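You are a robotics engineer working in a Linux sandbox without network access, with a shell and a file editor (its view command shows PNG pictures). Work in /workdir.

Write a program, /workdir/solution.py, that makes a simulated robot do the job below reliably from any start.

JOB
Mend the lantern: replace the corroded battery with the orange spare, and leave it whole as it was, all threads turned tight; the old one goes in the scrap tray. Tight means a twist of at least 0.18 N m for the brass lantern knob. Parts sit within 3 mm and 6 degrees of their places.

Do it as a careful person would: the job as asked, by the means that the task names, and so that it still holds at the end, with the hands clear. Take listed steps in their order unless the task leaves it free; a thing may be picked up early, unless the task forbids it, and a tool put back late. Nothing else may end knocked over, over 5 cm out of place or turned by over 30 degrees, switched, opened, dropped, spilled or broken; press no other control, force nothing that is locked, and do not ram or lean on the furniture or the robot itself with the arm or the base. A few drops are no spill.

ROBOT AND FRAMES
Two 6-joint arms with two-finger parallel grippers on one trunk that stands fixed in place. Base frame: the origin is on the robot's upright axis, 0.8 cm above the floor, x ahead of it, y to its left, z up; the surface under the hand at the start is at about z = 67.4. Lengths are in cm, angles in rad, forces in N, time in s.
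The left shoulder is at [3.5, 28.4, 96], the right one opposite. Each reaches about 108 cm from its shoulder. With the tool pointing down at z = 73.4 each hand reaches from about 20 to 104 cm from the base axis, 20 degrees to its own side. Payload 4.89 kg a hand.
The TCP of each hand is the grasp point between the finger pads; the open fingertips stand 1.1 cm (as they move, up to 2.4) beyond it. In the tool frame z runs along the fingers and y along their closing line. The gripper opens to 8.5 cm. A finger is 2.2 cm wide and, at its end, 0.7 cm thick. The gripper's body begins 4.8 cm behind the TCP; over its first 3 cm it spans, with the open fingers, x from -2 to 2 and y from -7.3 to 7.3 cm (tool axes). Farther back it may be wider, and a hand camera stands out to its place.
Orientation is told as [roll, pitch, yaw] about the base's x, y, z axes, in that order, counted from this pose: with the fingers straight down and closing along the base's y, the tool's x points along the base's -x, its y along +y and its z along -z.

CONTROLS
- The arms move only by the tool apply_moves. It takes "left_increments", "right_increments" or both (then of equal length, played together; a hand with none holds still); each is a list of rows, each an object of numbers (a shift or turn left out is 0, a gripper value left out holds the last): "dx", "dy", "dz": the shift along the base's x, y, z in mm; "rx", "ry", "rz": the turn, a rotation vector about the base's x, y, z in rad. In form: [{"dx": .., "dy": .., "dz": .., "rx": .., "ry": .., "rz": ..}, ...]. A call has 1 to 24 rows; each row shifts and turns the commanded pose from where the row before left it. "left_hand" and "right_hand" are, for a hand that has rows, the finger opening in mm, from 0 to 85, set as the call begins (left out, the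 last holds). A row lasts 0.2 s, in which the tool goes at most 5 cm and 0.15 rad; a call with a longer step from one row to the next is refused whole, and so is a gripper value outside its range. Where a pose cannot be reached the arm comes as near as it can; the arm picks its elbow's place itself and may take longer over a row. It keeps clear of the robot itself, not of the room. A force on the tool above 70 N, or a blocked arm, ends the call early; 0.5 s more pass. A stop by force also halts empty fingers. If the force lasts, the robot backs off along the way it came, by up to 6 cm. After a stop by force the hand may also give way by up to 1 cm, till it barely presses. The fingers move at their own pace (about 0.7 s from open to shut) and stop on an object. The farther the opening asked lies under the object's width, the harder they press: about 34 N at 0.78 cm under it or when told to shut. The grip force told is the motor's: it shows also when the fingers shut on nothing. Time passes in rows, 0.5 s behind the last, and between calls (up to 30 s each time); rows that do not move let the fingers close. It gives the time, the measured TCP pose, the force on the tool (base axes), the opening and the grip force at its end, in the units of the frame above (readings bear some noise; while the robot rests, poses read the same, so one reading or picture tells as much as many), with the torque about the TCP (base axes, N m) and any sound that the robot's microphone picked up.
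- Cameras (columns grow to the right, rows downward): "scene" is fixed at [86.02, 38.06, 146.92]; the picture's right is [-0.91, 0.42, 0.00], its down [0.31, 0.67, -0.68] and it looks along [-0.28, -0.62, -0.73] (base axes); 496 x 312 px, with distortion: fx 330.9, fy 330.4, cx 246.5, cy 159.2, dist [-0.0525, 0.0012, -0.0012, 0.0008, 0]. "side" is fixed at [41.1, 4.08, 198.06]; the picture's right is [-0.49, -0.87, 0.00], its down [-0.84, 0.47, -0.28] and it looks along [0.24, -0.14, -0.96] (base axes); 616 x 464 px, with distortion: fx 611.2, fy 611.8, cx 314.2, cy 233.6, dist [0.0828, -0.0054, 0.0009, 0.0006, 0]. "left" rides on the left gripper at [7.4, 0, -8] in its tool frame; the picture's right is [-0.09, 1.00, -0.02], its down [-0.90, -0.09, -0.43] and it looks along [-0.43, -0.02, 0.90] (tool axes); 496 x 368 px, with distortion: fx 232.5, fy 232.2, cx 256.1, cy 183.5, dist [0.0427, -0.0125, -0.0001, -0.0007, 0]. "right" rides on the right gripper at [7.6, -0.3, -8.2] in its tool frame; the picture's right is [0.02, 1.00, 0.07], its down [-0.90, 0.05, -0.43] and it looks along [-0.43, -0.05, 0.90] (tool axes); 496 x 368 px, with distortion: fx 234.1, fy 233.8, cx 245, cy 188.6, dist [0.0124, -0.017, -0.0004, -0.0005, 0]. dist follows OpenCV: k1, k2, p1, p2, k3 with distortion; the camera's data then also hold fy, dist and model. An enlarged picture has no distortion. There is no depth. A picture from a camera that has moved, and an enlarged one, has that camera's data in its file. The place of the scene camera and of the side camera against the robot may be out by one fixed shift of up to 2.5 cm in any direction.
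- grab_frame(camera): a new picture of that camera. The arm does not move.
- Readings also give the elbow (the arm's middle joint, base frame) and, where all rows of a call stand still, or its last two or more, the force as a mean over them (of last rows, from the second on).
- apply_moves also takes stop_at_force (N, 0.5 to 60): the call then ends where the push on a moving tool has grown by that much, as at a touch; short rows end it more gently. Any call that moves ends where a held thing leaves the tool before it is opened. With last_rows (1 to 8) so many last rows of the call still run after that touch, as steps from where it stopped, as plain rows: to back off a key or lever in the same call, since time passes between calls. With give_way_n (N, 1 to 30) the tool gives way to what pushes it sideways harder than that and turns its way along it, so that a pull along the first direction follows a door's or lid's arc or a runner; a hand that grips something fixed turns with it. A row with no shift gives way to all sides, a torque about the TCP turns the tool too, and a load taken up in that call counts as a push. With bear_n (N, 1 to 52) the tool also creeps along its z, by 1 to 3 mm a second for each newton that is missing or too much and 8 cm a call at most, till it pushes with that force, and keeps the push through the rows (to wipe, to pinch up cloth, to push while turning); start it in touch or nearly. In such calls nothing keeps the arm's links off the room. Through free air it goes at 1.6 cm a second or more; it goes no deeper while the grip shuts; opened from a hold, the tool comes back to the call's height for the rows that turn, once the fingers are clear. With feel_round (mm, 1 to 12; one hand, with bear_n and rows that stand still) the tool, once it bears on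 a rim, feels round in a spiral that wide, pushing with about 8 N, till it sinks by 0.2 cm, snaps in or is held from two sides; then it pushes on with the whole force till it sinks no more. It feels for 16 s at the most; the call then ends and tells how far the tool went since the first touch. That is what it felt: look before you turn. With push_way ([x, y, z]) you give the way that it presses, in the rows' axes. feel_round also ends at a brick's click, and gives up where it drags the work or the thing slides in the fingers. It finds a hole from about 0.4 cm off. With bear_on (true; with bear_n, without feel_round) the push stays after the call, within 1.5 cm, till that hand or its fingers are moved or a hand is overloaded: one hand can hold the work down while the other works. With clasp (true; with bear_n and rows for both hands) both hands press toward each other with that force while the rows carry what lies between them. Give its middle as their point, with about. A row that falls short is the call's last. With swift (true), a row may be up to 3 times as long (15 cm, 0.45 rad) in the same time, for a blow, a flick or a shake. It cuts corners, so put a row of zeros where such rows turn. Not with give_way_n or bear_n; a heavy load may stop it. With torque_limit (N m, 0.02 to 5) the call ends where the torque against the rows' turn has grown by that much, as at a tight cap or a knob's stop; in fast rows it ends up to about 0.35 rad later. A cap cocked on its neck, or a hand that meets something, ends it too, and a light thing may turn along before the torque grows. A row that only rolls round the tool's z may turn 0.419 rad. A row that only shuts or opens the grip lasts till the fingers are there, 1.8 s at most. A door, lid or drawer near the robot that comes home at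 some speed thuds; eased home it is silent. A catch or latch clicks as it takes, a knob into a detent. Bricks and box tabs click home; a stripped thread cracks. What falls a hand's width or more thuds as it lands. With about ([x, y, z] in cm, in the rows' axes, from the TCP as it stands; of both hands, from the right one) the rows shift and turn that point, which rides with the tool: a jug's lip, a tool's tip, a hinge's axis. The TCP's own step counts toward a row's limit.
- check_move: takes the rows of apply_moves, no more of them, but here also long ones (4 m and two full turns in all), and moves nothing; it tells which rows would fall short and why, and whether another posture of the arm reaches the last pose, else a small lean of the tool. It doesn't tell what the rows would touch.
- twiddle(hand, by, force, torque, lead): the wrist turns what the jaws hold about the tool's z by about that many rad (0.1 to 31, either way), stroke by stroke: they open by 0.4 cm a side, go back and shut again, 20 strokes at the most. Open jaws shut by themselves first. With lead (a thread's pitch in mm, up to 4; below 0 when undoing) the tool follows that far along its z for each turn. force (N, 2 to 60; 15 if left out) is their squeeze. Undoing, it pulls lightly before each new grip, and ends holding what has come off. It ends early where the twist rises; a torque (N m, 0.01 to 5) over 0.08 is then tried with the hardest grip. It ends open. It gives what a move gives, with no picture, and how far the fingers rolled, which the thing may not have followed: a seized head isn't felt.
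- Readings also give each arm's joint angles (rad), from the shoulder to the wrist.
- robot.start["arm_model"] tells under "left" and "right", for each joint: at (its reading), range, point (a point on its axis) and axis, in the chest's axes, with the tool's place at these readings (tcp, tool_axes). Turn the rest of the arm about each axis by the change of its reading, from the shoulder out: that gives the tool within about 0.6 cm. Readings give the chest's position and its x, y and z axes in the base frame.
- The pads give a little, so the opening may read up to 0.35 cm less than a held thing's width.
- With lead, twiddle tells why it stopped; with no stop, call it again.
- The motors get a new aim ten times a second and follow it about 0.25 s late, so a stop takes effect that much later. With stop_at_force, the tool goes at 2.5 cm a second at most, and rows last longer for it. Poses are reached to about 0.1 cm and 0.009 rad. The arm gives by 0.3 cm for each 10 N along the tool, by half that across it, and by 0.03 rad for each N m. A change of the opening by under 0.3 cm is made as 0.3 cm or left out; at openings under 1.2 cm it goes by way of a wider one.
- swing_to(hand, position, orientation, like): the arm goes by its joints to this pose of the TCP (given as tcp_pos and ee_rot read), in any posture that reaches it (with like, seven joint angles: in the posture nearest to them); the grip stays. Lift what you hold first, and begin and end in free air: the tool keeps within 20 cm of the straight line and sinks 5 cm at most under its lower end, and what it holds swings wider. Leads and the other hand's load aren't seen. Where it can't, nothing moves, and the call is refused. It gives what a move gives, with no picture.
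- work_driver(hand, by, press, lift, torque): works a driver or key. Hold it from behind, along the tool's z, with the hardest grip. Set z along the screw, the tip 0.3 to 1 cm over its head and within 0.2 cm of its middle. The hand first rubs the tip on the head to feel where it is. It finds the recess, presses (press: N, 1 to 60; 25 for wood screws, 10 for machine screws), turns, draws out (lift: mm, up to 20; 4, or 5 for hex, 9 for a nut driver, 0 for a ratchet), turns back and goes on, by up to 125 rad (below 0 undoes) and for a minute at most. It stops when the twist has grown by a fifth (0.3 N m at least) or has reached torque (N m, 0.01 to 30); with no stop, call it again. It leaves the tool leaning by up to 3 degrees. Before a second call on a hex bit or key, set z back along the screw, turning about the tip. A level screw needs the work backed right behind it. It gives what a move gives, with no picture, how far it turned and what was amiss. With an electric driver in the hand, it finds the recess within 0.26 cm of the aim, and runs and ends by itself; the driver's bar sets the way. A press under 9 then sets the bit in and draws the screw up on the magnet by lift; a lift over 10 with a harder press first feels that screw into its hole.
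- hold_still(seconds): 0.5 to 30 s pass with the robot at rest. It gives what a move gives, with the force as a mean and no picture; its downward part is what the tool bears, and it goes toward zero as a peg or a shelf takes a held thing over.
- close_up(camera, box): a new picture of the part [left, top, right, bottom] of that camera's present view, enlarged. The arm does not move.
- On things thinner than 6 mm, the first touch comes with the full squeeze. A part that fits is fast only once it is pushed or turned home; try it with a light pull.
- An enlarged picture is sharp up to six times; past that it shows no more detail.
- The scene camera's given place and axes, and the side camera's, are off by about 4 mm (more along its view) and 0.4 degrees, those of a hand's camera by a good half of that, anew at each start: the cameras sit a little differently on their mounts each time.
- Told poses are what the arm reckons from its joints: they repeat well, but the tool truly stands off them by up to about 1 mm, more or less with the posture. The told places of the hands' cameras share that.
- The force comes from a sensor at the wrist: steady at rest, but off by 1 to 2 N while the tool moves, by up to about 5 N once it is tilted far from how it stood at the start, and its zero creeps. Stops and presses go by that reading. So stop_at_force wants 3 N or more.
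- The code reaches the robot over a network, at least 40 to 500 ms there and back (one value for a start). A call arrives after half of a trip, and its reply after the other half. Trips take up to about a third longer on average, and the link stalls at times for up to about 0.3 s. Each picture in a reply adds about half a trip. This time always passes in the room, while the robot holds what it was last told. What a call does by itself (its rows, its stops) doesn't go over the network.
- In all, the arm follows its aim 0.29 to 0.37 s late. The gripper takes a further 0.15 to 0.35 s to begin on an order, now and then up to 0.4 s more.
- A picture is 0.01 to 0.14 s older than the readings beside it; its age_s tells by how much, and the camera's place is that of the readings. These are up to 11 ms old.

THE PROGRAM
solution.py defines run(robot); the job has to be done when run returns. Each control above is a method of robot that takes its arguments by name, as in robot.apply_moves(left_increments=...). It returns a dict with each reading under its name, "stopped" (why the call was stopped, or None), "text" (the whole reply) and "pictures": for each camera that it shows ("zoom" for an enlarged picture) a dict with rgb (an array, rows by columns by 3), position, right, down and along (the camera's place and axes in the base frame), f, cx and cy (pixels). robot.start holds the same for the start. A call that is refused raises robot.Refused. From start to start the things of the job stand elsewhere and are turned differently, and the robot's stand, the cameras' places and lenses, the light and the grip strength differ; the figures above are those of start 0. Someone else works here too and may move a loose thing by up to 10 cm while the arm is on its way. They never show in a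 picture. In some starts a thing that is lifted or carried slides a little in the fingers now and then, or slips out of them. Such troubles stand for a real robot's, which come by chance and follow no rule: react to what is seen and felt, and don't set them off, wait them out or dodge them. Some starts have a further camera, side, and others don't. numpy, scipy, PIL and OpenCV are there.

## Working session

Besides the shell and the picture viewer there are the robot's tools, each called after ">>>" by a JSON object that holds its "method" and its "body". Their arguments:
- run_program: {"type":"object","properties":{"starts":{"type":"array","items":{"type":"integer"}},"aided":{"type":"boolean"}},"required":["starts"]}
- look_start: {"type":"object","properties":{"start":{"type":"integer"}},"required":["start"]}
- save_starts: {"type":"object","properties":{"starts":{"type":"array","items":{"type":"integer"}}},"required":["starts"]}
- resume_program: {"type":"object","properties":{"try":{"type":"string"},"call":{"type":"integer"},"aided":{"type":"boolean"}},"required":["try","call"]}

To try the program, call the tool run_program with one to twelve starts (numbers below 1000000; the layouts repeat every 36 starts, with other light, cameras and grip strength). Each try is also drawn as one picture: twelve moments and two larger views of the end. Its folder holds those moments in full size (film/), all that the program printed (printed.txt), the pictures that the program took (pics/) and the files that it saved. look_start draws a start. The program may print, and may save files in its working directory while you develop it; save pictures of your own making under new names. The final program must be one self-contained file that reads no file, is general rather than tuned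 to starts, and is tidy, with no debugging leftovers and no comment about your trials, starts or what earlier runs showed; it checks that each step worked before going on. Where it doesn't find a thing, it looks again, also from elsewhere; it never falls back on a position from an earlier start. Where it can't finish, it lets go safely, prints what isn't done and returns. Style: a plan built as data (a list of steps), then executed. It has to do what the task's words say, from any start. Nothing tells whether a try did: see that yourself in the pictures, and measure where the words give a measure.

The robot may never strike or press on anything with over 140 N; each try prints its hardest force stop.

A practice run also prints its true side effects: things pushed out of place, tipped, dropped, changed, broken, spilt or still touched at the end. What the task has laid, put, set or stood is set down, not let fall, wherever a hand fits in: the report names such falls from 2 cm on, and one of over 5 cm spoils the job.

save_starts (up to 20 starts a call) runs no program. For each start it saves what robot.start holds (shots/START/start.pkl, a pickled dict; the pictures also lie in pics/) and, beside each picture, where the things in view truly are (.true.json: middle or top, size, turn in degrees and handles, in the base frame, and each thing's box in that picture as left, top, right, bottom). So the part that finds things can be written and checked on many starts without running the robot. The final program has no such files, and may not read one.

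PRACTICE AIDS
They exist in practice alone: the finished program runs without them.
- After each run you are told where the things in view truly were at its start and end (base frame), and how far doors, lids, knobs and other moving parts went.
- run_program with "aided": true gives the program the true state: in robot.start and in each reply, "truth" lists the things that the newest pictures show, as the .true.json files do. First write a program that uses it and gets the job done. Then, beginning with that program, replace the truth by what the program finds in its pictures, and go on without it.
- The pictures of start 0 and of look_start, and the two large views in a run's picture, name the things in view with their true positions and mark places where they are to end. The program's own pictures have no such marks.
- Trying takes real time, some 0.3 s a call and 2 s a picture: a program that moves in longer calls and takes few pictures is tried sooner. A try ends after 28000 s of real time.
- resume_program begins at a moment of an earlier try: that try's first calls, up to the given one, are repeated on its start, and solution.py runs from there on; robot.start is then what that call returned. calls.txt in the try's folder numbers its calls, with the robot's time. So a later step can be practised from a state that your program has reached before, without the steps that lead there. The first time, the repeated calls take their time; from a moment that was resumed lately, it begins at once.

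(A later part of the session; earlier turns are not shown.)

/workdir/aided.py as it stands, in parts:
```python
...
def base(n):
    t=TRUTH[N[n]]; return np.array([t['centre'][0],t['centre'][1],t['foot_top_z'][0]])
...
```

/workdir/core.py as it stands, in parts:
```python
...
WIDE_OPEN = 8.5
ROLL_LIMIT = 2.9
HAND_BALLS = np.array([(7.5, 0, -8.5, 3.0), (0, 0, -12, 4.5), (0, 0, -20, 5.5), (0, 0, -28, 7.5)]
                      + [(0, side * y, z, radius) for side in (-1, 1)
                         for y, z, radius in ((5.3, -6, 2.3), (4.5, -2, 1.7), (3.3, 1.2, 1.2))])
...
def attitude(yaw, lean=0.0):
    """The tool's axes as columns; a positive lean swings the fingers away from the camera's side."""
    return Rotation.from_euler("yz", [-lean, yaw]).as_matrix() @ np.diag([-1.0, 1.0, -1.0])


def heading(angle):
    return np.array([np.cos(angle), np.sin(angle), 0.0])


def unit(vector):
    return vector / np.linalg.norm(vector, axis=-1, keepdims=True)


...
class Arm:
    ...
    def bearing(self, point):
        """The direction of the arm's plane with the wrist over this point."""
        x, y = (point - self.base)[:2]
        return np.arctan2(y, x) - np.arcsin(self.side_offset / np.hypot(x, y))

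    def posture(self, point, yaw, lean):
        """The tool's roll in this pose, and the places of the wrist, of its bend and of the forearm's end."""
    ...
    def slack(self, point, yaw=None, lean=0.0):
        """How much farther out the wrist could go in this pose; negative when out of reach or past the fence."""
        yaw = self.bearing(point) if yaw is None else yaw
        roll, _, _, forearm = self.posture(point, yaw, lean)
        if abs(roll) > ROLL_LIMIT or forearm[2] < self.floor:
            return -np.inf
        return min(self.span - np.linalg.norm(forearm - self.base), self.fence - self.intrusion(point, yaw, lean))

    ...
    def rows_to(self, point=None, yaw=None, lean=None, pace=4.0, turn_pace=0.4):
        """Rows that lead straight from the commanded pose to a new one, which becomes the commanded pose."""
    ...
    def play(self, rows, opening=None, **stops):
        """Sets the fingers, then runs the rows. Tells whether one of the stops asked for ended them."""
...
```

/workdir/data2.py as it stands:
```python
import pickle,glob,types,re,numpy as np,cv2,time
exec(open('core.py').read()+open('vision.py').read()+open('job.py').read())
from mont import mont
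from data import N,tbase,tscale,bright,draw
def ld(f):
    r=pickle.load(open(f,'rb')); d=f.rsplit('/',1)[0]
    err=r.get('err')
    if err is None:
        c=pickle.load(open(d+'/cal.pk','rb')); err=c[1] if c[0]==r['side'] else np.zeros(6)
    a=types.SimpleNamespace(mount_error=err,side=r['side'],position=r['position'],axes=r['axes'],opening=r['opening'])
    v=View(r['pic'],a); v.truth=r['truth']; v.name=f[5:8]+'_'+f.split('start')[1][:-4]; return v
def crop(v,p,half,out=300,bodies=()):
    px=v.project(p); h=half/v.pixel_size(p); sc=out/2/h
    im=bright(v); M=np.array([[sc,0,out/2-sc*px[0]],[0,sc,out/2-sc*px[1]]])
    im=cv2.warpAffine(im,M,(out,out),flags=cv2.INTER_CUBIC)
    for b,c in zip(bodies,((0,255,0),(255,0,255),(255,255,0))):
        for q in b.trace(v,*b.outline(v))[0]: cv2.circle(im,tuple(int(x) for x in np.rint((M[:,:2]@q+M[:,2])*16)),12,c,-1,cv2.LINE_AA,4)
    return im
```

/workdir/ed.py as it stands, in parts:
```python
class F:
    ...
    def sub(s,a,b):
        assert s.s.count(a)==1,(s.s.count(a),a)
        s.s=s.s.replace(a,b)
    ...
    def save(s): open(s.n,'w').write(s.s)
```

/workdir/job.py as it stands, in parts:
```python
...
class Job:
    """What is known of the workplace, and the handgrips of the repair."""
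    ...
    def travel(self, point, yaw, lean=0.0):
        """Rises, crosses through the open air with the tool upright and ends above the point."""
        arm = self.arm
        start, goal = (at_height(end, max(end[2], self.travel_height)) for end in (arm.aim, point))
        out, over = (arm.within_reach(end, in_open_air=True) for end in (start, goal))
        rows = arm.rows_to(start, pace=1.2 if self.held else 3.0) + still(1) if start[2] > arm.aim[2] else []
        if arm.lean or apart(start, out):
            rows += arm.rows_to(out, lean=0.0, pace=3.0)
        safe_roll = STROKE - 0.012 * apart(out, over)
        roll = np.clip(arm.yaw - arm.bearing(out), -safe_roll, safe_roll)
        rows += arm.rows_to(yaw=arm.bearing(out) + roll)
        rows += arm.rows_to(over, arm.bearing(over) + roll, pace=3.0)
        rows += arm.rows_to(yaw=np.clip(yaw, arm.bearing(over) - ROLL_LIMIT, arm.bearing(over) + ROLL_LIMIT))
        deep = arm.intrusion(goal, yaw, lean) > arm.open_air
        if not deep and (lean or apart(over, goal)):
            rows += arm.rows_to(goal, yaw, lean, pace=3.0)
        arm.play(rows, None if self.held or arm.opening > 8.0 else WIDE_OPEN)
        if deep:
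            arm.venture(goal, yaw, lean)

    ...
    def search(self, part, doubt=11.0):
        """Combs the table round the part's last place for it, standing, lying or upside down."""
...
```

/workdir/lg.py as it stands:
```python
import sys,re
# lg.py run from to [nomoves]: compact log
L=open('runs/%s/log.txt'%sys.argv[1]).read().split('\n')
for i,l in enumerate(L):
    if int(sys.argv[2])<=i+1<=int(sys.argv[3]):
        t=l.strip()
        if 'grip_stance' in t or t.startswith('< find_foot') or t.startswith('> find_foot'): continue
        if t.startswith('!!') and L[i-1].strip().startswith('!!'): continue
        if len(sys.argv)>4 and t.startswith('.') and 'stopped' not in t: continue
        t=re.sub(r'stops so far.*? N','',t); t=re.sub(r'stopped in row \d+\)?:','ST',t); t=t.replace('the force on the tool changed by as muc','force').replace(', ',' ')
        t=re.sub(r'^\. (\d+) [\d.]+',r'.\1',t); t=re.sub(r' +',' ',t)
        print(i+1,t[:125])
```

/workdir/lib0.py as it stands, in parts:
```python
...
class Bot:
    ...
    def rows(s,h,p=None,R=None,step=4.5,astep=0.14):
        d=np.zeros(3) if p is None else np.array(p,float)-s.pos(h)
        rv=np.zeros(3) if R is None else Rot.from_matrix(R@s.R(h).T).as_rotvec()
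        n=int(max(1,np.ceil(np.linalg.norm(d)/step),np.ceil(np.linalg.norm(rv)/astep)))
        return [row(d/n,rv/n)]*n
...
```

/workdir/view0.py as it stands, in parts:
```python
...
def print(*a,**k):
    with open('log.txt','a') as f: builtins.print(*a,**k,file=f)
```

```bash
cd /workdir && cat > e3.py <<'E'


def run(robot):
    import re
    job=Job(robot); texts=set()
    for arm in job.arms:
        sg=np.sign(arm.base[1]); print(arm.side,'offset',arm.side_offset)
        for p in ([55,20*sg,70],[70,5*sg,70],[88,23*sg,70]):
            p=np.array(p,float)
            for sign in (-1,1):
                out=[]
                for rel in np.arange(-2.8,2.81,0.28):
                    yaw=arm.bearing(p)+rel; rows=[np.r_[10*(p-arm.position),0,0,arm.bearing(p)-arm.yaw],np.r_[0,0,0,0,0,rel]]
                    leans=sign*np.arange(0,14)*0.1
                    for a,b in zip(leans,leans[1:]): rows.append(np.r_[0,0,0,Rotation.from_matrix(attitude(yaw,b)@attitude(yaw,a).T).as_rotvec()])
                    t=robot.check_move(**{arm.side+'_increments':[dict(zip(("dx", "dy", "dz", "rx", "ry", "rz"), map(float, row))) for row in rows]})['text']
                    m=re.search(r'rows? (\d+)',t)
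                    if m:
                        k=int(m.group(1))-2; lean=leans[max(k,0)]
                        if arm.slack(p,yaw,lean)<0: continue
                        _,w,_,_=arm.posture(p,yaw,lean)
                        fold=attitude(yaw,lean)[:,2]@heading(arm.bearing(w)+np.pi/2)*np.sign(arm.side_offset)
                        out.append('%.1f:%.1f(%.2f)'%(rel,lean,fold)); texts.add(re.sub(r'[\d.]+','#',t)[:150])
                print(p,sign,' '.join(out))
    print(list(texts)[:5])
E
cat core.py vision.py job.py e3.py > solution.py
```

```text
(no output)
```

>>> {"method": "run_program", "body": {"starts": [61], "aided": true}}

```text
start 61: the program ran to its end; ended at 72 s after 252 calls; force stops 0; side effects: none; picture: runs/038_start61/film.png
truly, at the start (base frame, cm): cast lantern foot middle [87.3, -23.3, 72.1], turned -34.0 degrees; clear lantern globe middle [87.3, -23.3, 71.4], turned -34.0 degrees; solar lantern hood middle [87.3, -23.3, 75.1], turned -34.0 degrees; orange spare middle [93.1, -4.0, 70.3], turned -64.0 degrees; brass lantern knob middle [87.3, -23.3, 76.9], turned 118.0 degrees; corroded battery middle [86.3, -22.7, 71.7], turned -34.0 degrees; scrap top [79.7, -41.8, 67.3], turned -92.0 degrees; scrap tray middle [79.7, -41.8, 68.0], turned -92.0 degrees; spare cell holder middle [93.9, -2.0, 68.2], turned -63.0 degrees
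truly, at the end (base frame, cm): cast lantern foot middle [87.3, -23.3, 72.1], turned -34.0 degrees; clear lantern globe middle [87.3, -23.3, 71.4], turned -34.0 degrees; solar lantern hood middle [87.3, -23.3, 75.1], turned -34.0 degrees; orange spare middle [93.1, -4.0, 70.3], turned -64.0 degrees; brass lantern knob middle [87.3, -23.3, 76.9], turned 118.0 degrees; corroded battery middle [86.3, -22.7, 71.7], turned -34.0 degrees; scrap top [79.7, -41.8, 67.3], turned -92.0 degrees; scrap tray middle [79.7, -41.8, 68.0], turned -92.0 degrees; spare cell holder middle [93.9, -2.0, 68.2], turned -63.0 degrees
left offset -13.395688000000003
[55. 20. 70.] -1 -2.2:-1.2(-0.90) -2.0:-1.2(-0.93)
[55. 20. 70.] 1 -0.3:1.3(0.47) 0.0:1.3(-0.00) 0.8:1.3(-0.92) 1.1:1.1(-0.89)
[70.  5. 70.] -1 -2.0:-1.1(-0.89)
[70.  5. 70.] 1 1.1:1.1(-0.88)
[88. 23. 70.] -1 -2.0:-1.1(-0.88)
[88. 23. 70.] 1 1.1:1.1(-0.87) 1.4:1.3(-0.96)
right offset 13.396917000000002
[ 55. -20.  70.] -1 2.0:-1.2(-0.93) 2.2:-1.2(-0.90)
[ 55. -20.  70.] 1 -1.1:1.1(-0.89) -0.8:1.3(-0.92) 0.0:1.3(0.00) 0.3:1.3(0.47)
[70. -5. 70.] -1 0.6:-0.6(-0.26) 0.8:-0.5(-0.32) 1.4:-0.3(-0.29) 1.7:-0.3(-0.30) 2.0:-0.3(-0.28)
[70. -5. 70.] 1 -2.5:0.5(-0.25) -2.2:0.5(-0.34) -1.7:0.3(-0.29) -1.4:0.3(-0.29) -1.1:0.3(-0.28)
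[ 88. -23.  70.] -1 2.0:-1.1(-0.88)
[ 88. -23.  70.] 1 -1.4:1.3(-0.96) -1.1:1.1(-0.87)
["right hand would fall short: row #, #, # (row #: the arm would meet the robot's body; short by # cm and # rad; no clear posture reaches the last pose ", "left hand would fall short: row # (row #: the arm would meet the robot's body; short by # cm and # rad; no clear posture reaches the last pose from he", 'right hand would fall short: row #, #, #, #, #, #, #, #, #, #, # (row #: the arm would meet the other arm; short by # cm and # rad; another posture of', "right hand would fall short: row #, # (row #: the arm would meet the robot's body; short by # cm and # rad; no clear posture reaches the last pose fro", "left hand would fall short: row #, # (row #: the arm would meet the robot's body; short by # cm and # rad; no clear posture reaches the last pose from"]
```

```bash
cd /workdir && cat ed.py && python3 - <<'E'
from ed import F
f=F('core.py')
f.sub("ROLL_LIMIT = 2.9\n","ROLL_LIMIT = 2.9\nFOLD_LIMIT = 0.75\n")
f.sub('''        roll, _, _, forearm = self.posture(point, yaw, lean)
        if abs(roll) > ROLL_LIMIT or forearm[2] < self.floor:
''','''        roll, _, bend, forearm = self.posture(point, yaw, lean)
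        toward_forearm = attitude(yaw, lean)[:, 2] @ unit(forearm - bend)
        if abs(roll) > ROLL_LIMIT or toward_forearm > FOLD_LIMIT or forearm[2] < self.floor:
''')
f.save()
f=F('job.py')
f.sub('''            rows += arm.rows_to(out, lean=0.0, pace=3.0)
''','''            arm.play(rows + arm.rows_to(out, lean=0.0, pace=3.0))
            rows = []
''')
f.save()
E
grep -n "LAID\|pull_clear\|does not come\|FOUND" runs/034_start165/log.txt | cut -c1-170 | head -50; echo;  grep -n "LAID\|pull_clear\|does not come\|not to be found\|FOUND" runs/034_start59/log.txt | cut -c1-170 | head -50
```

```text
class F:
    def __init__(s,n): s.n=n; s.s=open(n).read()
    def sub(s,a,b):
        assert s.s.count(a)==1,(s.s.count(a),a)
        s.s=s.s.replace(a,b)
    def block(s,start,end,new):
        assert s.s.count(start)==1,(s.s.count(start),start)
        i=s.s.index(start); j=s.s.index(end,i); s.s=s.s[:i]+new+s.s[j:]
    def save(s): open(s.n,'w').write(s.s)
69: FOUND [59.1  10.3  72.15] [0. 0. 1.] true [59.1, 10.3, 72.1] 0
110: !! unscrew LAID knob
141:   FOUND [73.48 -7.43 69.4 ] [ 0.  0. -1.] true [73.5, -7.4, 69.5] 180
174:  FOUND [ 89.24 -14.8   69.64] [-0.19  0.98  0.  ] true [89.2, -14.8, 69.6] 90
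207:  FOUND [ 89.2  -14.72  69.4 ] [ 0. -0.  1.] true [89.2, -14.8, 69.5] 0
302:  !! take LAID old battery
303: !! scrap LAID old battery
355:   FOUND [85.21 -4.94 69.18] [-0.34  0.94  0.  ] true [85.3, -5.1, 69.2] 90
356:  > pull_clear old battery
357:  < pull_clear = False
371:    FOUND [ 89.33 -14.75  69.4 ] [ 0. -0.  1.] true [89.3, -14.8, 69.5] 0
398:  FOUND [85.21 -4.93 69.18] [-0.34  0.94  0.  ] true [85.3, -5.1, 69.2] 90
399:  > pull_clear old battery
400:  < pull_clear = False
414:    FOUND [ 89.27 -14.67  69.4 ] [ 0. -0.  1.] true [89.3, -14.7, 69.5] 0
443:  FOUND [85.22 -4.94 69.18] [-0.34  0.94  0.  ] true [85.3, -5.1, 69.2] 90
444:  > pull_clear old battery
445:  < pull_clear = False
459:    FOUND [ 89.31 -14.67  69.4 ] [ 0. -0.  1.] true [89.3, -14.7, 69.5] 0
491:  FOUND [85.22 -4.95 69.18] [-0.34  0.94  0.  ] true [85.3, -5.1, 69.2] 90
492:  > pull_clear old battery
493:  < pull_clear = False
507:    FOUND [ 89.24 -14.67  69.4 ] [ 0. -0.  1.] true [89.3, -14.7, 69.5] 0
535:  FOUND [85.21 -4.93 69.18] [-0.34  0.94  0.  ] true [85.3, -5.1, 69.2] 90
536:  > pull_clear old battery
537:  < pull_clear = False
551:    FOUND [ 89.28 -14.76  69.4 ] [ 0. -0.  1.] true [89.3, -14.8, 69.5] 0
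578:  FOUND [85.21 -4.94 69.18] [-0.34  0.94  0.  ] true [85.3, -5.1, 69.2] 90
579:  > pull_clear old battery
580:  < pull_clear = False
594:    FOUND [ 89.24 -14.68  69.4 ] [ 0. -0.  1.] true [89.3, -14.7, 69.5] 0
623:  FOUND [85.24 -4.94 69.18] [-0.34  0.94  0.  ] true [85.3, -5.1, 69.2] 90
624:  > pull_clear old battery
625:  < pull_clear = False
639:    FOUND [ 89.28 -14.69  69.4 ] [ 0. -0.  1.] true [89.3, -14.8, 69.5] 0
658:  !! take the old battery does not come into the hand
659: !! scrap the old battery does not come into the hand
678:  FOUND [85.21 -4.94 69.18] [-0.34  0.94  0.  ] true [85.3, -5.1, 69.2] 90
679:  > pull_clear old battery
680:  < pull_clear = False
694:    FOUND [ 89.27 -14.71  69.4 ] [ 0. -0.  1.] true [89.3, -14.8, 69.5] 0
722:  FOUND [85.23 -4.94 69.18] [-0.34  0.94  0.  ] true [85.3, -5.1, 69.2] 90
723:  > pull_clear old battery
724:  < pull_clear = False
738:    FOUND [ 89.27 -14.7   69.4 ] [ 0. -0.  1.] true [89.3, -14.8, 69.5] 0
767:  FOUND [85.23 -4.91 69.18] [-0.34  0.94  0.  ] true [85.3, -5.1, 69.2] 90
768:  > pull_clear old battery
769:  < pull_clear = False
783:    FOUND [ 89.23 -14.77  69.4 ] [0. 0. 1.] true [89.2, -14.8, 69.5] 0
810:  FOUND [85.2  -4.92 69.18] [-0.34  0.94  0.  ] true [85.3, -5.1, 69.2] 90

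69: FOUND [74.06 30.03 68.42] [0. 0. 1.] true [74.1, 30.1, 68.4] 0
114: !! unscrew LAID knob
488:   !! search the knob is not to be found
489:  !! take the knob is not to be found
490: !! put_aside the knob is not to be found
543:   FOUND [78.6   6.14 66.1 ] [ 0.18 -0.98  0.  ] true [78.6, 6.6, 66.2] 90
544:  > pull_clear knob
565:  < pull_clear = True
576:  FOUND [71.46 16.5  66.1 ] [0.57 0.82 0.  ] true [71.3, 16.2, 66.1] 90
608:  FOUND [71.38 16.03 65.83] [0. 0. 1.] true [71.3, 16.1, 65.9] 180
705:  !! take LAID old battery
706: !! scrap LAID old battery
757:   FOUND [77.8   6.45 65.65] [0.04 1.   0.  ] true [77.9, 6.5, 65.7] 90
758:  > pull_clear old battery
759:  < pull_clear = False
778:    FOUND [80.27 15.25 68.19] [ 0. -0.  1.] true [80.4, 15.3, 68.2] 0
815:  FOUND [77.8   6.45 65.65] [0.04 1.   0.  ] true [77.9, 6.5, 65.7] 90
816:  > pull_clear old battery
817:  < pull_clear = False
839:    FOUND [80.33 15.26 68.19] [ 0. -0.  1.] true [80.4, 15.3, 68.2] 0
877:  FOUND [77.81  6.47 65.65] [0.04 1.   0.  ] true [77.9, 6.5, 65.7] 90
878:  > pull_clear old battery
879:  < pull_clear = False
901:    FOUND [80.2  15.31 68.19] [0. 0. 1.] true [80.2, 15.3, 68.2] 0
938:  FOUND [77.8   6.47 65.65] [0.04 1.   0.  ] true [77.9, 6.5, 65.7] 90
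939:  > pull_clear old battery
940:  < pull_clear = False
960:    FOUND [80.19 15.29 68.19] [0. 0. 1.] true [80.3, 15.3, 68.2] 0
998:  FOUND [77.8   6.47 65.65] [0.04 1.   0.  ] true [77.9, 6.5, 65.7] 90
999:  > pull_clear old battery
1000:  < pull_clear = False
1020:    FOUND [80.26 15.27 68.19] [0. 0. 1.] true [80.3, 15.3, 68.2] 0
1056:  FOUND [77.79  6.45 65.65] [0.04 1.   0.  ] true [77.9, 6.5, 65.7] 90
1057:  > pull_clear old battery
1058:  < pull_clear = False
1079:    FOUND [80.17 15.27 68.19] [0. 0. 1.] true [80.2, 15.3, 68.2] 0
1112:  FOUND [77.8   6.47 65.65] [0.04 1.   0.  ] true [77.9, 6.5, 65.7] 90
1113:  > pull_clear old battery
1114:  < pull_clear = False
1134:    FOUND [80.33 15.25 68.19] [0. 0. 1.] true [80.4, 15.3, 68.2] 0
1159:  !! take the old battery does not come into the hand
1160: !! scrap the old battery does not come into the hand
1180:  FOUND [77.82  6.45 65.65] [0.04 1.   0.  ] true [77.9, 6.5, 65.7] 90
1181:  > pull_clear old battery
1182:  < pull_clear = False
1202:    FOUND [80.19 15.21 68.19] [ 0. -0.  1.] true [80.3, 15.3, 68.2] 0
1238:  FOUND [77.82  6.47 65.65] [0.04 1.   0.  ] true [77.9, 6.5, 65.7] 90
1239:  > pull_clear old battery
1240:  < pull_clear = False
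1260:    FOUND [80.29 15.3  68.19] [0. 0. 1.] true [80.4, 15.3, 68.2] 0
```

```bash
cd /workdir && cat vision.py
```

```text
# ---------------------------------------------------------------- pictures

SLANTS = 12


def values_at(image, pixels):
    """The image's values at a table of pixels; NaN outside it."""
    return cv2.remap(image, pixels.astype(np.float32), None, cv2.INTER_LINEAR, borderValue=(np.nan,) * 4)


def blur(image, width):
    return cv2.GaussianBlur(image, (0, 0), width)


def plan_grid(middle, reach, step):
    """Level points round the middle; `reach` is one half width, or one for x and one for y."""
    x, y = np.meshgrid(*(step * np.arange(-(r // step), r // step + 1) for r in np.ones(2) * reach), indexing="ij")
    return middle + np.dstack([x, y, 0 * x])


class View:
    """An enlarged picture of a hand camera."""

    def __init__(self, picture, arm):
        self.arm, self.picture = arm, picture
        self.tool_place, self.tool_axes, self.opening = arm.position, arm.axes, arm.opening
        self.colours = picture["rgb"].astype(np.float32)
        self.tones = np.log(self.colours + 8)

    @property
    def camera(self):
        """The camera's place and axes, corrected for how it truly sits on its bracket."""
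        axes = np.column_stack([self.picture[k] for k in ("right", "down", "along")])
        shift, turn = self.arm.mount_error.reshape(2, 3)
        return self.picture["position"] + axes @ shift, axes @ Rotation.from_rotvec(turn).as_matrix()

    def project(self, points):
        place, axes = self.camera
        seen = (points - place) @ axes
        return self.picture["f"] * seen[..., :2] / seen[..., 2:].clip(0.1) + [self.picture["cx"], self.picture["cy"]]

    def sample(self, image, points):
        return values_at(image, self.project(points))

    def shows(self, point, margin=0):
        frame = np.array(self.colours.shape[1::-1])
        return bool(np.all(abs(self.project(point) - frame / 2) < frame / 2 + margin))

    def pixel_size(self, point):
        return np.linalg.norm(point - self.camera[0]) / self.picture["f"]

    def in_fingers(self, points):
        x, y, z = np.moveaxis((points - self.tool_place) @ self.tool_axes, -1, 0)
        behind, outward = tip_reach(self.opening) + 0.1 - z, abs(y) - self.opening / 2
        return (behind > 0) & (outward > 0.05) & (outward < 0.9 + behind) & (abs(x) < 1.2 + 0.5 * (outward > 0.7))

    @cached_property
    def warmth(self):
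        """How much each pixel's red exceeds its green, and its green its blue."""
        return -np.diff(blur(self.tones, 1.5))

    @cached_property
    def edges(self):
        """For each of SLANTS directions, how clearly an edge runs that way at each pixel; 0 is chance."""
        x, y = np.meshgrid(*[np.arange(-9.0, 10.0)] * 2)
        strength = []
        for slant in np.arange(SLANTS) * np.pi / SLANTS:
            along, across = x * np.cos(slant) + y * np.sin(slant), y * np.cos(slant) - x * np.sin(slant)
            slope = cv2.filter2D(self.tones, -1, across * np.exp(-across ** 2 / 2.5 - along ** 2 / 32))
            strength.append(np.sqrt(cv2.transform(slope * slope, np.ones((1, 3)))))
        strength = np.array(strength)
        usual = blur(strength.mean(axis=0), 5) + 0.5 * np.median(strength[:, ::4, ::4]) + 1e-6
        return strength ** 2 / (strength ** 2 + 2 * usual ** 2) - 0.2

    def edges_near(self, pixels, along, reach):
        """For each pixel of an outline: the edge next to it, the direction across that, and a weight."""
        across = along[:, ::-1] * [-1, 1]
        steps = np.arange(-reach - 2, reach + 2.1, 0.25)
        strips = np.mean([values_at(self.colours, (pixels + shift * along)[:, None] + steps[:, None] * across[:, None])
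                          for shift in range(-4, 5)], axis=0)
        slope = np.linalg.norm(ndimage.gaussian_filter1d(strips, 3, axis=1, order=1), axis=2)
        slope = np.where(np.isnan(slope).any(axis=1, keepdims=True), 0.0, slope)
        peaks = slope * (slope == ndimage.maximum_filter1d(slope, 5, axis=1))
        best = np.argmax(np.sqrt(peaks) * np.exp(-(steps / reach) ** 2), axis=1)
        strength = peaks[np.arange(len(best)), best]
        return pixels + steps[best, None] * across, across, strength / (strength + 0.2)


# ---------------------------------------------------------------- round things

CLEAR_HUE = {"orange": 0.3, "grey": 0.2}


@dataclass(frozen=True)
class Drum:
    """A cylinder about a thing's axis. One without height is a circle drawn on the thing."""
    radius: float
    bottom: float
    top: float
    dome: float = 0.0
    clear: bool = False
    hue: str = None

    def raised(self, by):
        return replace(self, bottom=self.bottom + by, top=self.top + by)

    def lines(self, eye):
        """Points and directions of its rims and flanks, seen from the eye."""
        angles = np.linspace(0, 2 * np.pi, int(14 + 10 * self.radius), endpoint=False)
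        outward = np.column_stack([np.cos(angles), np.sin(angles), 0 * angles])
        rise = np.arctan2(self.dome * (-outward @ eye).clip(0), self.radius * abs(eye[2] - self.top))[:, None]
        yield self.radius * np.cos(rise) * outward + (self.top + self.dome * np.sin(rise)) * UP, np.cross(UP, outward)
        if self.top > self.bottom:
            yield self.radius * outward + self.bottom * UP, np.cross(UP, outward)
            distance = np.hypot(*eye[:2])
            count = int(6 * (self.top - self.bottom) * max(distance - self.radius, 0) / np.linalg.norm(eye))
            heights = np.linspace(self.bottom, self.top, count + 2)[1:-1, None]
            for side in (-1, 1) if count else ():
                flank = heading(np.arctan2(eye[1], eye[0]) + side * np.arccos(self.radius / distance))
                yield self.radius * flank + heights * UP, np.tile(UP, (count, 1))


@dataclass
class Body:
    """A stack of drums somewhere: the middle of its underside, its scale along its axes, and those axes."""
    drums: list
    base: np.ndarray
    scale: np.ndarray
    axes: np.ndarray = field(default_factory=lambda: np.eye(3))

    @property
    def radius(self):
        return max(drum.radius for drum in self.drums) * self.scale[0]

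    @property
    def height(self):
        return max(drum.top + drum.dome for drum in self.drums) * self.scale[2]

    @property
    def axis(self):
        return self.axes[:, 2]

    @property
    def is_lying(self):
        return abs(self.axis[2]) < 0.5

    @property
    def turn(self):
        """The direction in plan toward which its top points."""
        return np.arctan2(self.axis[1], self.axis[0])

    @property
    def middle(self):
        return self.base + self.axis * self.height / 2

    @property
    def underside(self):
        """The point below its middle on the level that it rests on."""
        return self.middle - (abs(self.axis[2]) * self.height / 2 + np.hypot(*self.axis[:2]) * self.radius) * UP

    def resting(self, point, tilt=0.0, turn=0.0):
        """The body resting on this point, its top tilted toward the direction `turn`."""
        body = replace(self, axes=Rotation.from_euler("yz", [tilt, turn]).as_matrix())
        return replace(body, base=body.base + point - body.underside)

    def spread(self, points):
        return (points * self.scale) @ self.axes.T

    def outline(self, view):
        """Points and directions of the lines that the view can see, in the body's own frame."""
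        eye = (view.camera[0] - self.base) @ self.axes / self.scale
        points, ways = map(np.vstack, zip(*(line for drum in self.drums for line in drum.lines(eye))))
        rays = points + np.geomspace(0.005, 0.8, 40)[:, None, None] * (eye - points)
        radii, heights = np.hypot(rays[..., 0], rays[..., 1]), rays[..., 2]
        hidden = view.in_fingers(self.base + self.spread(rays))
        for drum in self.drums:
            if not drum.clear:
                hidden |= (radii < drum.radius - 0.02) & (heights > drum.bottom) & (heights < drum.top)
        shown = ~hidden.any(axis=0)
        return points[shown], ways[shown]

    def trace(self, view, points, ways):
        """The pixels of an outline and its unit directions in the picture."""
        pixels = view.project(self.base + self.spread(points))
        along = view.project(self.base + self.spread(points + 0.01 * ways)) - pixels
        return pixels, unit(along)

    def likeness(self, view, bases):
        """How well the picture's edges and colours bear the body out, for a table of bases near its own."""
        points, ways = self.outline(view)
        along = self.trace(view, points, ways)[1]
        slants = np.rint(np.arctan2(along[:, 1], along[:, 0]) * SLANTS / np.pi).astype(int) % SLANTS
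        x, y = np.moveaxis(np.rint(view.project(bases[:, :, None] + self.spread(points))).astype(int), -1, 0)
        _, height, width = view.edges.shape
        inside = (x >= 0) & (x < width) & (y >= 0) & (y < height)
        score = np.sum(inside * view.edges[slants, y * inside, x * inside], axis=-1) / (len(points) + 5)
        for drum in self.drums:
            if drum.hue:
                score *= np.clip(np.nan_to_num(self.hue_contrast(drum, view, bases)) / CLEAR_HUE[drum.hue], 0.2, 1.0)
        return score

    def hue_contrast(self, drum, view, bases):
        """How much warmer an orange drum is than the body's top, or what lies to both sides than a grey one."""
        across = drum.radius * unit(np.cross((view.camera[0] - self.base) @ self.axes, UP))
        strips = np.array([[view.sample(view.warmth, bases + self.spread(z * UP + offset * across))
                            for z in np.linspace(drum.bottom, drum.top, 5)] for offset in (-1.7, -0.6, 0.0, 0.6, 1.7)])
        if drum.hue == "orange":
            top = view.sample(view.warmth, bases + self.height * self.axis)
            return strips[1:4].min(axis=-1).max(axis=(0, 1)) - top.min(axis=-1)
        return (strips[::4].mean(axis=1).min(axis=0) - strips[1:4].mean(axis=0).min(axis=0)).max(axis=-1)

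    def likeness_map(self, view, grid):
        """The likeness for each base of a wide grid, worked out tile by tile."""
        scores = np.zeros(grid.shape[:2])
        for i, j in np.ndindex(*-(-np.array(scores.shape) // 32)):
            tile = np.s_[32 * i:32 * i + 32, 32 * j:32 * j + 32]
            body = replace(self, base=grid[tile].mean(axis=(0, 1)))
            if view.shows(body.base, margin=60):
                scores[tile] = body.likeness(view, grid[tile])
        return scores

    def best_near(self, view, reach):
        """The best likeness within level reach of the base, and the body moved there."""
        grid = plan_grid(self.base, reach, 1.5 * view.pixel_size(self.base))
        scores = self.likeness_map(view, grid)
        return scores.max(), replace(self, base=grid.reshape(-1, 3)[scores.argmax()])


def fit(sightings, posed, spreads, known=lambda body: []):
    """Fits the body posed(changes) to the edges next to the (view, body) sightings.

    `spreads` are the changes' likely sizes; `known` gives further misses that ought to be zero.
    """
    def misses(guess):
        body = posed(guess * spreads)
        gaps = np.hstack([weights * np.sum((view.project(body.base + body.spread(points)) - edges) * across, axis=1)
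                          for view, points, edges, across, weights in matches])
        return np.r_[guess / 2, known(body), tolerance * np.sign(gaps) * np.sqrt(np.log1p((gaps / tolerance) ** 2))]

    guess = np.zeros(len(spreads))
    for reach, tolerance in ((2.5, 2.0), (2.5, 0.6), (2.0, 0.5), (1.5, 0.4)):
        matches = []
        for view, body in sightings:
            points, ways = body.outline(view)
            matches.append((view, points, *view.edges_near(*body.trace(view, points, ways), reach)))
        guess = least_squares(misses, guess, max_nfev=20).x
        sightings = [(view, posed(guess * spreads)) for view, _ in sightings]
    return posed(guess * spreads)


def fit_place(sightings):
    """The sighted body, moved level onto its edges."""
    body = sightings[-1][1]
    return fit(sightings, lambda shift: replace(body, base=body.base + [*shift, 0.0]), np.ones(2))


def calibrate(views, body, known):
    """Fits a body's place and size together with the camera's seat on its bracket."""
    sizes = [replace(body, scale=np.array([wide, wide, high]))
             for wide in np.arange(0.88, 1.13, 0.03) for high in np.arange(0.83, 1.13, 0.04)]
    body = max((size.best_near(views[0], 1.5) for size in sizes), key=lambda found: found[0])[1]

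    def posed(change):
        views[0].arm.mount_error = change[5:]
        return replace(body, base=body.base + change[:3], scale=body.scale + change[[3, 3, 4]])

    sightings = [(view, body.best_near(view, 1.5)[1]) for view in views]
    return fit(sightings, posed, np.repeat([1.0, 0.05, 0.2, 0.004], [3, 2, 3, 3]), known)


def likely_places(bodies, views, grid, allowed=True, count=1):
    """The best few (likeness, body) over a grid of table points; each body's base is counted from such a point."""
    maps = []
    for body in bodies:
        each = [ndimage.maximum_filter(body.likeness_map(view, grid + body.base), 5) for view in views]
        maps.append(np.sort(each, axis=0)[-2:].mean(axis=0))
    which, scores = np.argmax(maps, axis=0), blur(np.max(maps, axis=0), 0.7) * allowed
    for _ in range(count):
        best = np.unravel_index(scores.argmax(), scores.shape)
        body = bodies[which[best]]
        yield scores[best], replace(body, base=grid[best] + body.base)
        scores[apart(grid, grid[best]) < 3.0] = 0.0


# ---------------------------------------------------------------- the table and the tray

TRAY_HALF_SIZE = (5.8, 4.6)


def disc(radius):
    return cv2.getStructuringElement(cv2.MORPH_ELLIPSE, (2 * int(radius) + 1,) * 2)


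def mean_of_seen(layers):
    """The mean of stacked maps, leaving out the NaN of what a view doesn't show."""
    return np.nansum(layers, axis=0) / np.isfinite(layers).sum(axis=0).clip(1)


class Table:
    """The table top, found where the wood grain of neighbouring views coincides.

    Its charts tell for each point how far it is from the top's edge (`inset`) and from things on it (`room`).
    Its front edge lies at the distance `front` along the direction `inward`.
    """
    STEP = 0.25

    def __init__(self, views, middle, reach):
        grains = []
        for view in views:
            grain = np.gradient(blur(view.tones.mean(axis=2), 1.8), axis=1)
            grain -= blur(grain, 6)
            grains.append(grain / np.sqrt(blur(grain ** 2, 6) + 1e-9))

        def agreement(z, step):
            grid = plan_grid(at_height(middle, z), reach, step)
            seen = [view.sample(grain, grid) for view, grain in zip(views, grains)]
            return mean_of_seen([seen[i] * seen[i + 1] for i in range(len(views) - 1)
                                 if views[i].arm is views[i + 1].arm])

        self.z = max(middle[2] + np.arange(-12, 12, 0.1), key=lambda z: agreement(z, 0.7).sum())
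        self.grid = plan_grid(at_height(middle, self.z), reach, self.STEP)
        agreed = agreement(self.z, self.STEP)
        wood = (blur(agreed, 1 / self.STEP) > 0.3).astype(np.uint8)
        wood = cv2.morphologyEx(wood, cv2.MORPH_OPEN, disc(3 / self.STEP))
        if not wood.any():
            raise Trouble("the table is not in sight")
        top = cv2.fillConvexPoly(0 * wood, cv2.convexHull(cv2.findNonZero(wood)), 1)
        contrast = mean_of_seen([np.linalg.norm(np.gradient(view.sample(blur(view.tones, 2), self.grid), axis=(0, 1)),
                                                axis=(0, 3)) for view in views])
        self.inset = self.STEP * ndimage.distance_transform_edt(top)
        clutter = ndimage.binary_fill_holes((contrast > 0.2) & (self.inset > 2))
        self.room = self.STEP * ndimage.distance_transform_edt(~clutter)
        self.inward, self.front = self.front_edge(self.STEP * ndimage.distance_transform_edt(agreed != 0) > 3.0)

    def front_edge(self, well_seen):
        """The longest straight stretch of the top's outline that faces the robot, and is no mere end of the views."""
        outline = self.inset == self.STEP
        ways = np.array([heading(turn) for turn in np.arange(-1.3, 1.3, 0.005)])
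        fronts = np.min(self.grid[outline] @ ways.T, axis=0)
        lengths = self.STEP * np.exp(-(self.grid[outline & well_seen] @ ways.T - fronts) ** 2).sum(axis=0)
        if lengths.max() < 20.0:
            raise Trouble("the table's edge is not in sight")
        return ways[lengths.argmax()], fronts[lengths.argmax()]

    def depth(self, points):
        """How far the points lie behind the front edge."""
        return points @ self.inward - self.front

    def read(self, chart, points):
        """The value of one of the table's charts at these points."""
        cells = np.moveaxis((points - self.grid[0, 0])[..., :2] / self.STEP, -1, 0)
        return ndimage.map_coordinates(chart, cells, order=0)

    def find_tray(self, views):
        """The middle of the four red walls of the tray and the area of what lies in it, or None."""
        red = mean_of_seen([view.sample(blur(view.tones[..., 0] - view.tones[..., 1], 1.5), self.grid + 1.5 * UP)
                            for view in views]).astype(np.float32)
        redder = (red - np.median(red[(red != 0) & (self.inset > 0)])).clip(0.0, 0.4)
        offsets = plan_grid(np.zeros(3), 10.0, self.STEP)
        scores = []
        for turn in np.arange(0, np.pi, 0.15):
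            walls = []
            for side in range(4):
                distance, half_length = np.roll(TRAY_HALF_SIZE, side)
                beyond, along = (offsets @ heading(turn + (side + quarter) * np.pi / 2) for quarter in (0, 1))
                wall, outside = ((abs(beyond - distance - gap) < 0.6) & (abs(along) < half_length)
                                 for gap in (-0.4, 1.1))
                walls.append(cv2.filter2D(redder, -1, wall / wall.sum() - outside / outside.sum()))
            scores.append(np.sort(walls, axis=0)[:2].mean(axis=0))
        scores = np.max(scores, axis=0) * (self.inset > 0)
        middle = self.grid.reshape(-1, 3)[scores.argmax()]
        dull = cv2.morphologyEx(red, cv2.MORPH_BLACKHAT, disc(1.3 / self.STEP)) > 0.2
        return (middle, np.sum(dull[apart(self.grid, middle) < 4.3]) * self.STEP ** 2) if scores.max() > 0.13 else None
```

```bash
cd /workdir; grep -n "toward_forearm" core.py; grep -n "LANTERN\|EDGE" runs/034_start165/log.txt runs/034_start59/log.txt | cut -c1-170; grep "< find_foot" runs/034_start165/log.txt | tail -1; grep "best_near" runs/034_start165/log.txt | sed -n '1,400p' | tail -4 | cut -c1-150; sed -n 350,360p runs/034_start165/log.txt | cut -c1-170; cat t_room.py | head -30; cat mkstart.py | head -20; ls shots
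```

```text
138:        toward_forearm = attitude(yaw, lean)[:, 2] @ unit(forearm - bend)
139:        if abs(roll) > ROLL_LIMIT or toward_forearm > FOLD_LIMIT or forearm[2] < self.floor:
runs/034_start165/log.txt:6:EDGE 61.0 25.56 69.30
runs/034_start165/log.txt:19:EDGE 56.4 27.64 68.70
runs/034_start165/log.txt:35:LANTERN B[79.9  -6.54 68.71] [1.025 1.025 0.993] [-0.327 -0.125 -0.001  0.002 -0.002 -0.002] table 68.70
runs/034_start165/log.txt:44:LANTERN B[79.9  -6.53 68.53] [1.025 1.025 0.993] [-0.336 -0.196  0.173  0.002 -0.002 -0.003] table 68.70
runs/034_start59/log.txt:6:EDGE 8.6 59.46 65.20
runs/034_start59/log.txt:19:EDGE 8.0 60.84 64.90
runs/034_start59/log.txt:32:LANTERN B[72.11  5.4  64.45] [1.016 1.016 0.936] [ 0.092 -0.19  -0.105 -0.002  0.003 -0.003] table 64.90
runs/034_start59/log.txt:41:LANTERN B[72.08  5.42 65.01] [1.016 1.016 0.936] [ 0.044  0.031 -0.614 -0.002  0.003 -0.003] table 64.90
  < find_foot = v35
   < best_near v34 1.50 = (0.60,B[79.93 -6.52 68.53])
  < best_near v34 0.25 = (0.41,B[78.97 -5.71 71.11])
   < best_near v35 1.50 = (0.58,B[79.93 -6.52 68.53])
  < best_near v35 0.25 = (0.42,B[79.   -5.7  71.11])
    likely (0.27,B[85.73 -7.05 70.37][-0.29  0.96  0.  ])
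    likely (0.40,B[85.89 -7.02 70.37][-0.34  0.94  0.  ])
    likely (0.25,B[86.   -6.93 70.37][-0.39  0.92  0.  ])
    likely (0.22,B[86.07 -7.37 70.37][-0.43  0.9   0.  ])
   < confirm = True
   FOUND [85.21 -4.94 69.18] [-0.34  0.94  0.  ] true [85.3, -5.1, 69.2] 90
  > pull_clear old battery
  < pull_clear = False
  < grip_stance knob left = ([ 88.56 -14.67  71.35],-0.12,0.50)
  > put_aside knob
   > take knob
from data2 import *
import sys
ims=[]
for d in sorted(glob.glob('runs/027_*'))[:9]+['runs/029_start230']:
    vs=[ld(f) for f in sorted(glob.glob(d+'/v*_survey.pkl'))][-8:]
    A={}
    for v in vs: v.arm=A.setdefault(v.arm.side,v.arm)
    T=Table(vs,WORKPLACE,WORKPLACE_REACH)
    c=np.array(vs[-1].truth['orange spare']['centre'])
    print(d,[float(min(1.6,*T.read(T.room,fingertips(c,y,3.06))).__round__(1)) for y in np.arange(0,3.1,.3)])
    if '230' in d:
        c=np.array([85.95,-26.55,70]); print([float(round(min(1.6,*T.read(T.room,fingertips(c,y,4.04))),1)) for y in np.arange(0,3.1,.3)])
    ims.append((np.clip(T.room/1.6,0,1)*200*(T.inset>0)+50*(T.inset>0)).astype(np.uint8)[60:230])
cv2.imwrite('v/a.png',np.vstack([np.hstack(ims[i:i+2]) for i in range(0,10,2)]))
import sys,pickle,numpy as np
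d=pickle.load(open(sys.argv[1],'rb')); d=dict(d); d.pop('text',None); d.pop('truth',None)
d['pictures']={h:{k:(v.tolist() if isinstance(v,np.ndarray) else v) for k,v in d['pictures'][h].items() if k!='rgb'} for h in('left','right')}
print('START0=',repr(d))
print('''for p in START0["pictures"].values():
    for k in ("position","right","down","along"): p[k]=np.array(p[k])
    p["rgb"]=np.zeros((368,496,3),np.uint8)''')
0
1
10
11
12
13
14
15
16
17
18
19
2
3
4
5
6
7
8
9
```

```bash
cd /workdir && python3 lg.py 034_start59 114 185 x | grep -v "likely (0.[01]" | head -50; echo ...; python3 lg.py 034_start59 488 566 x | grep -v "likely (0.[012]" | head -50
```

```text
114 !! unscrew LAID knob
115 > recover
118 > unscrew knob
119 > put_aside knob
120 > take knob
126 > confirm knob (B[78.14 5.96 65.01]) -2.54
128 > venture [78.14 5.96 79.43] -1.14 0.00
132 > venture [78.14 5.96 79.43] -2.54 0.00
134 likely (0.21,B[78.53 6.21 65.01])
135 < confirm = False
136 > search knob
138 > venture [78.14 5.96 86.9 ] -0.30 0.00
144 likely (0.31,B[69.89 4.16 66.65][ 0. 0. -1.])
145 likely (0.28,B[73.04 2.06 66.65][ 0. 0. -1.])
146 likely (0.32,B[73.32 10.11 66.1 ][0.21 0.98 0. ])
147 likely (0.31,B[75.03 8.73 66.1 ][-0.59 -0.81 0. ])
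148 > confirm knob (B[73.2 10.14 66.1 ][0.35 0.94 0. ],B[73.24 10.13 66.1 ][0.31 0.95 0. ],B[73.28 10.12 66.1 ][0.26 0.97 0. ],B[
151 < confirm = False
152 > confirm knob (B[69.89 4.16 65.01],B[69.89 4.16 66.65][ 0. 0. -1.],B[69.89 4.16 66.13],B[69.89 4.16 67.78][ 0. 0. -1.])
155 < confirm = False
156 > confirm knob (B[75.12 8.65 66.1 ][-0.7 -0.71 0. ],B[75.09 8.68 66.1 ][-0.67 -0.74 0. ],B[75.06 8.7 66.1 ][-0.63 -0.78 0. ],
159 < confirm = False
161 likely (0.22,B[66.19 7.76 66.65][ 0. 0. -1.])
163 likely (0.29,B[61.78 2.52 66.1 ][0.99 0.17 0. ])
164 likely (0.28,B[60.57 -0.19 66.1 ][1. 0. 0.])
165 > confirm knob (B[61.77 2.65 66.1 ][1. 0.02 0. ],B[61.77 2.61 66.1 ][1. 0.07 0. ],B[61.77 2.56 66.1 ][0.99 0.12 0. ],B[61.78 
168 < confirm = False
169 > confirm knob (B[ 6.058e+01 -6.000e-02 6.610e+01][ 0.99 -0.15 0. ],B[60.57 -0.11 66.1 ][ 1. -0.1 0. ],B[60.57 -0.15 66.1 ][ 
172 < confirm = False
174 > venture [ 78.14 -10.04 86.9 ] -0.47 0.00
179 likely (0.30,B[71.66 -6.08 66.1 ][ 0.22 -0.98 0. ])
180 likely (0.29,B[79.61 -5.03 66.1 ][ 0.22 -0.98 0. ])
181 > confirm knob (B[71.79 -6.07 66.1 ][ 0.07 -1. 0. ],B[71.74 -6.07 66.1 ][ 0.12 -0.99 0. ],B[71.7 -6.07 66.1 ][ 0.17 -0.99 0. 
184 < confirm = False
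185 > confirm knob (B[79.74 -5.02 66.1 ][ 0.07 -1. 0. ],B[79.69 -5.02 66.1 ][ 0.12 -0.99 0. ],B[79.65 -5.02 66.1 ][ 0.17 -0.99 0.
...
488 !! search the knob is not to be found
491 > recover
494 > put_aside knob
495 > take knob
503 > confirm knob (B[78.14 5.96 65.01]) -2.54
505 > venture [78.14 5.96 79.43] -1.14 0.00
509 > venture [78.14 5.96 79.43] -2.54 0.00
512 < confirm = False
513 > search knob
515 > venture [78.14 5.96 86.9 ] -0.30 0.00
518 likely (0.31,B[69.89 4.16 66.65][ 0. 0. -1.])
520 likely (0.32,B[78.7 5.75 66.1 ][-0.13 0.99 0. ])
521 likely (0.31,B[74.11 5.56 66.1 ][0.52 0.85 0. ])
522 > confirm knob (B[78.57 5.74 66.1 ][0.02 1. 0. ],B[78.61 5.74 66.1 ][-0.03 1. 0. ],B[78.66 5.74 66.1 ][-0.08 1. 0. ],B[78.7 5
524 > venture [78.59 6.56 79.43] -1.69 0.00
528 > venture [78.59 6.56 79.43] 1.11 0.00
531 likely (0.31,B[78.62 5.71 66.1 ][-0.08 1. 0. ])
532 likely (0.41,B[78.66 5.75 66.1 ][-0.13 0.99 0. ])
533 likely (0.40,B[78.67 5.72 66.1 ][-0.18 0.98 0. ])
537 likely (0.31,B[78.53 7. 66.1 ][ 0.08 -1. 0. ])
538 likely (0.37,B[78.52 6.96 66.1 ][ 0.13 -0.99 0. ])
539 likely (0.42,B[78.44 6.95 66.1 ][ 0.18 -0.98 0. ])
540 likely (0.30,B[78.44 6.94 66.1 ][ 0.23 -0.97 0. ])
542 < confirm = True
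543 FOUND [78.6 6.14 66.1 ] [ 0.18 -0.98 0. ] true [78.6 6.6 66.2] 90
544 > pull_clear knob
545 > grasp knob [78.6 6.14 68.15] -2.96 0.00
547 > venture [78.6 6.14 79.43] -2.96 0.00
553 > note_held knob B[78.6 6.14 65.01]
554 HOLD B[-0. 0. 3.19][ 0. 0. -1.] -0.0
555 > set_down
556 > lower [71.25 16. 68.2 ] -0.61 0.00
560 > sink 68.20 1.20
561 .370 l [71.29 16.05 68.17] [0.0 -0.604] F [0.0 -0.1 1.3] T 0.01 w 1.73 ST forceh
562 < sink = True
563 < lower = True
565 < pull_clear = True
```

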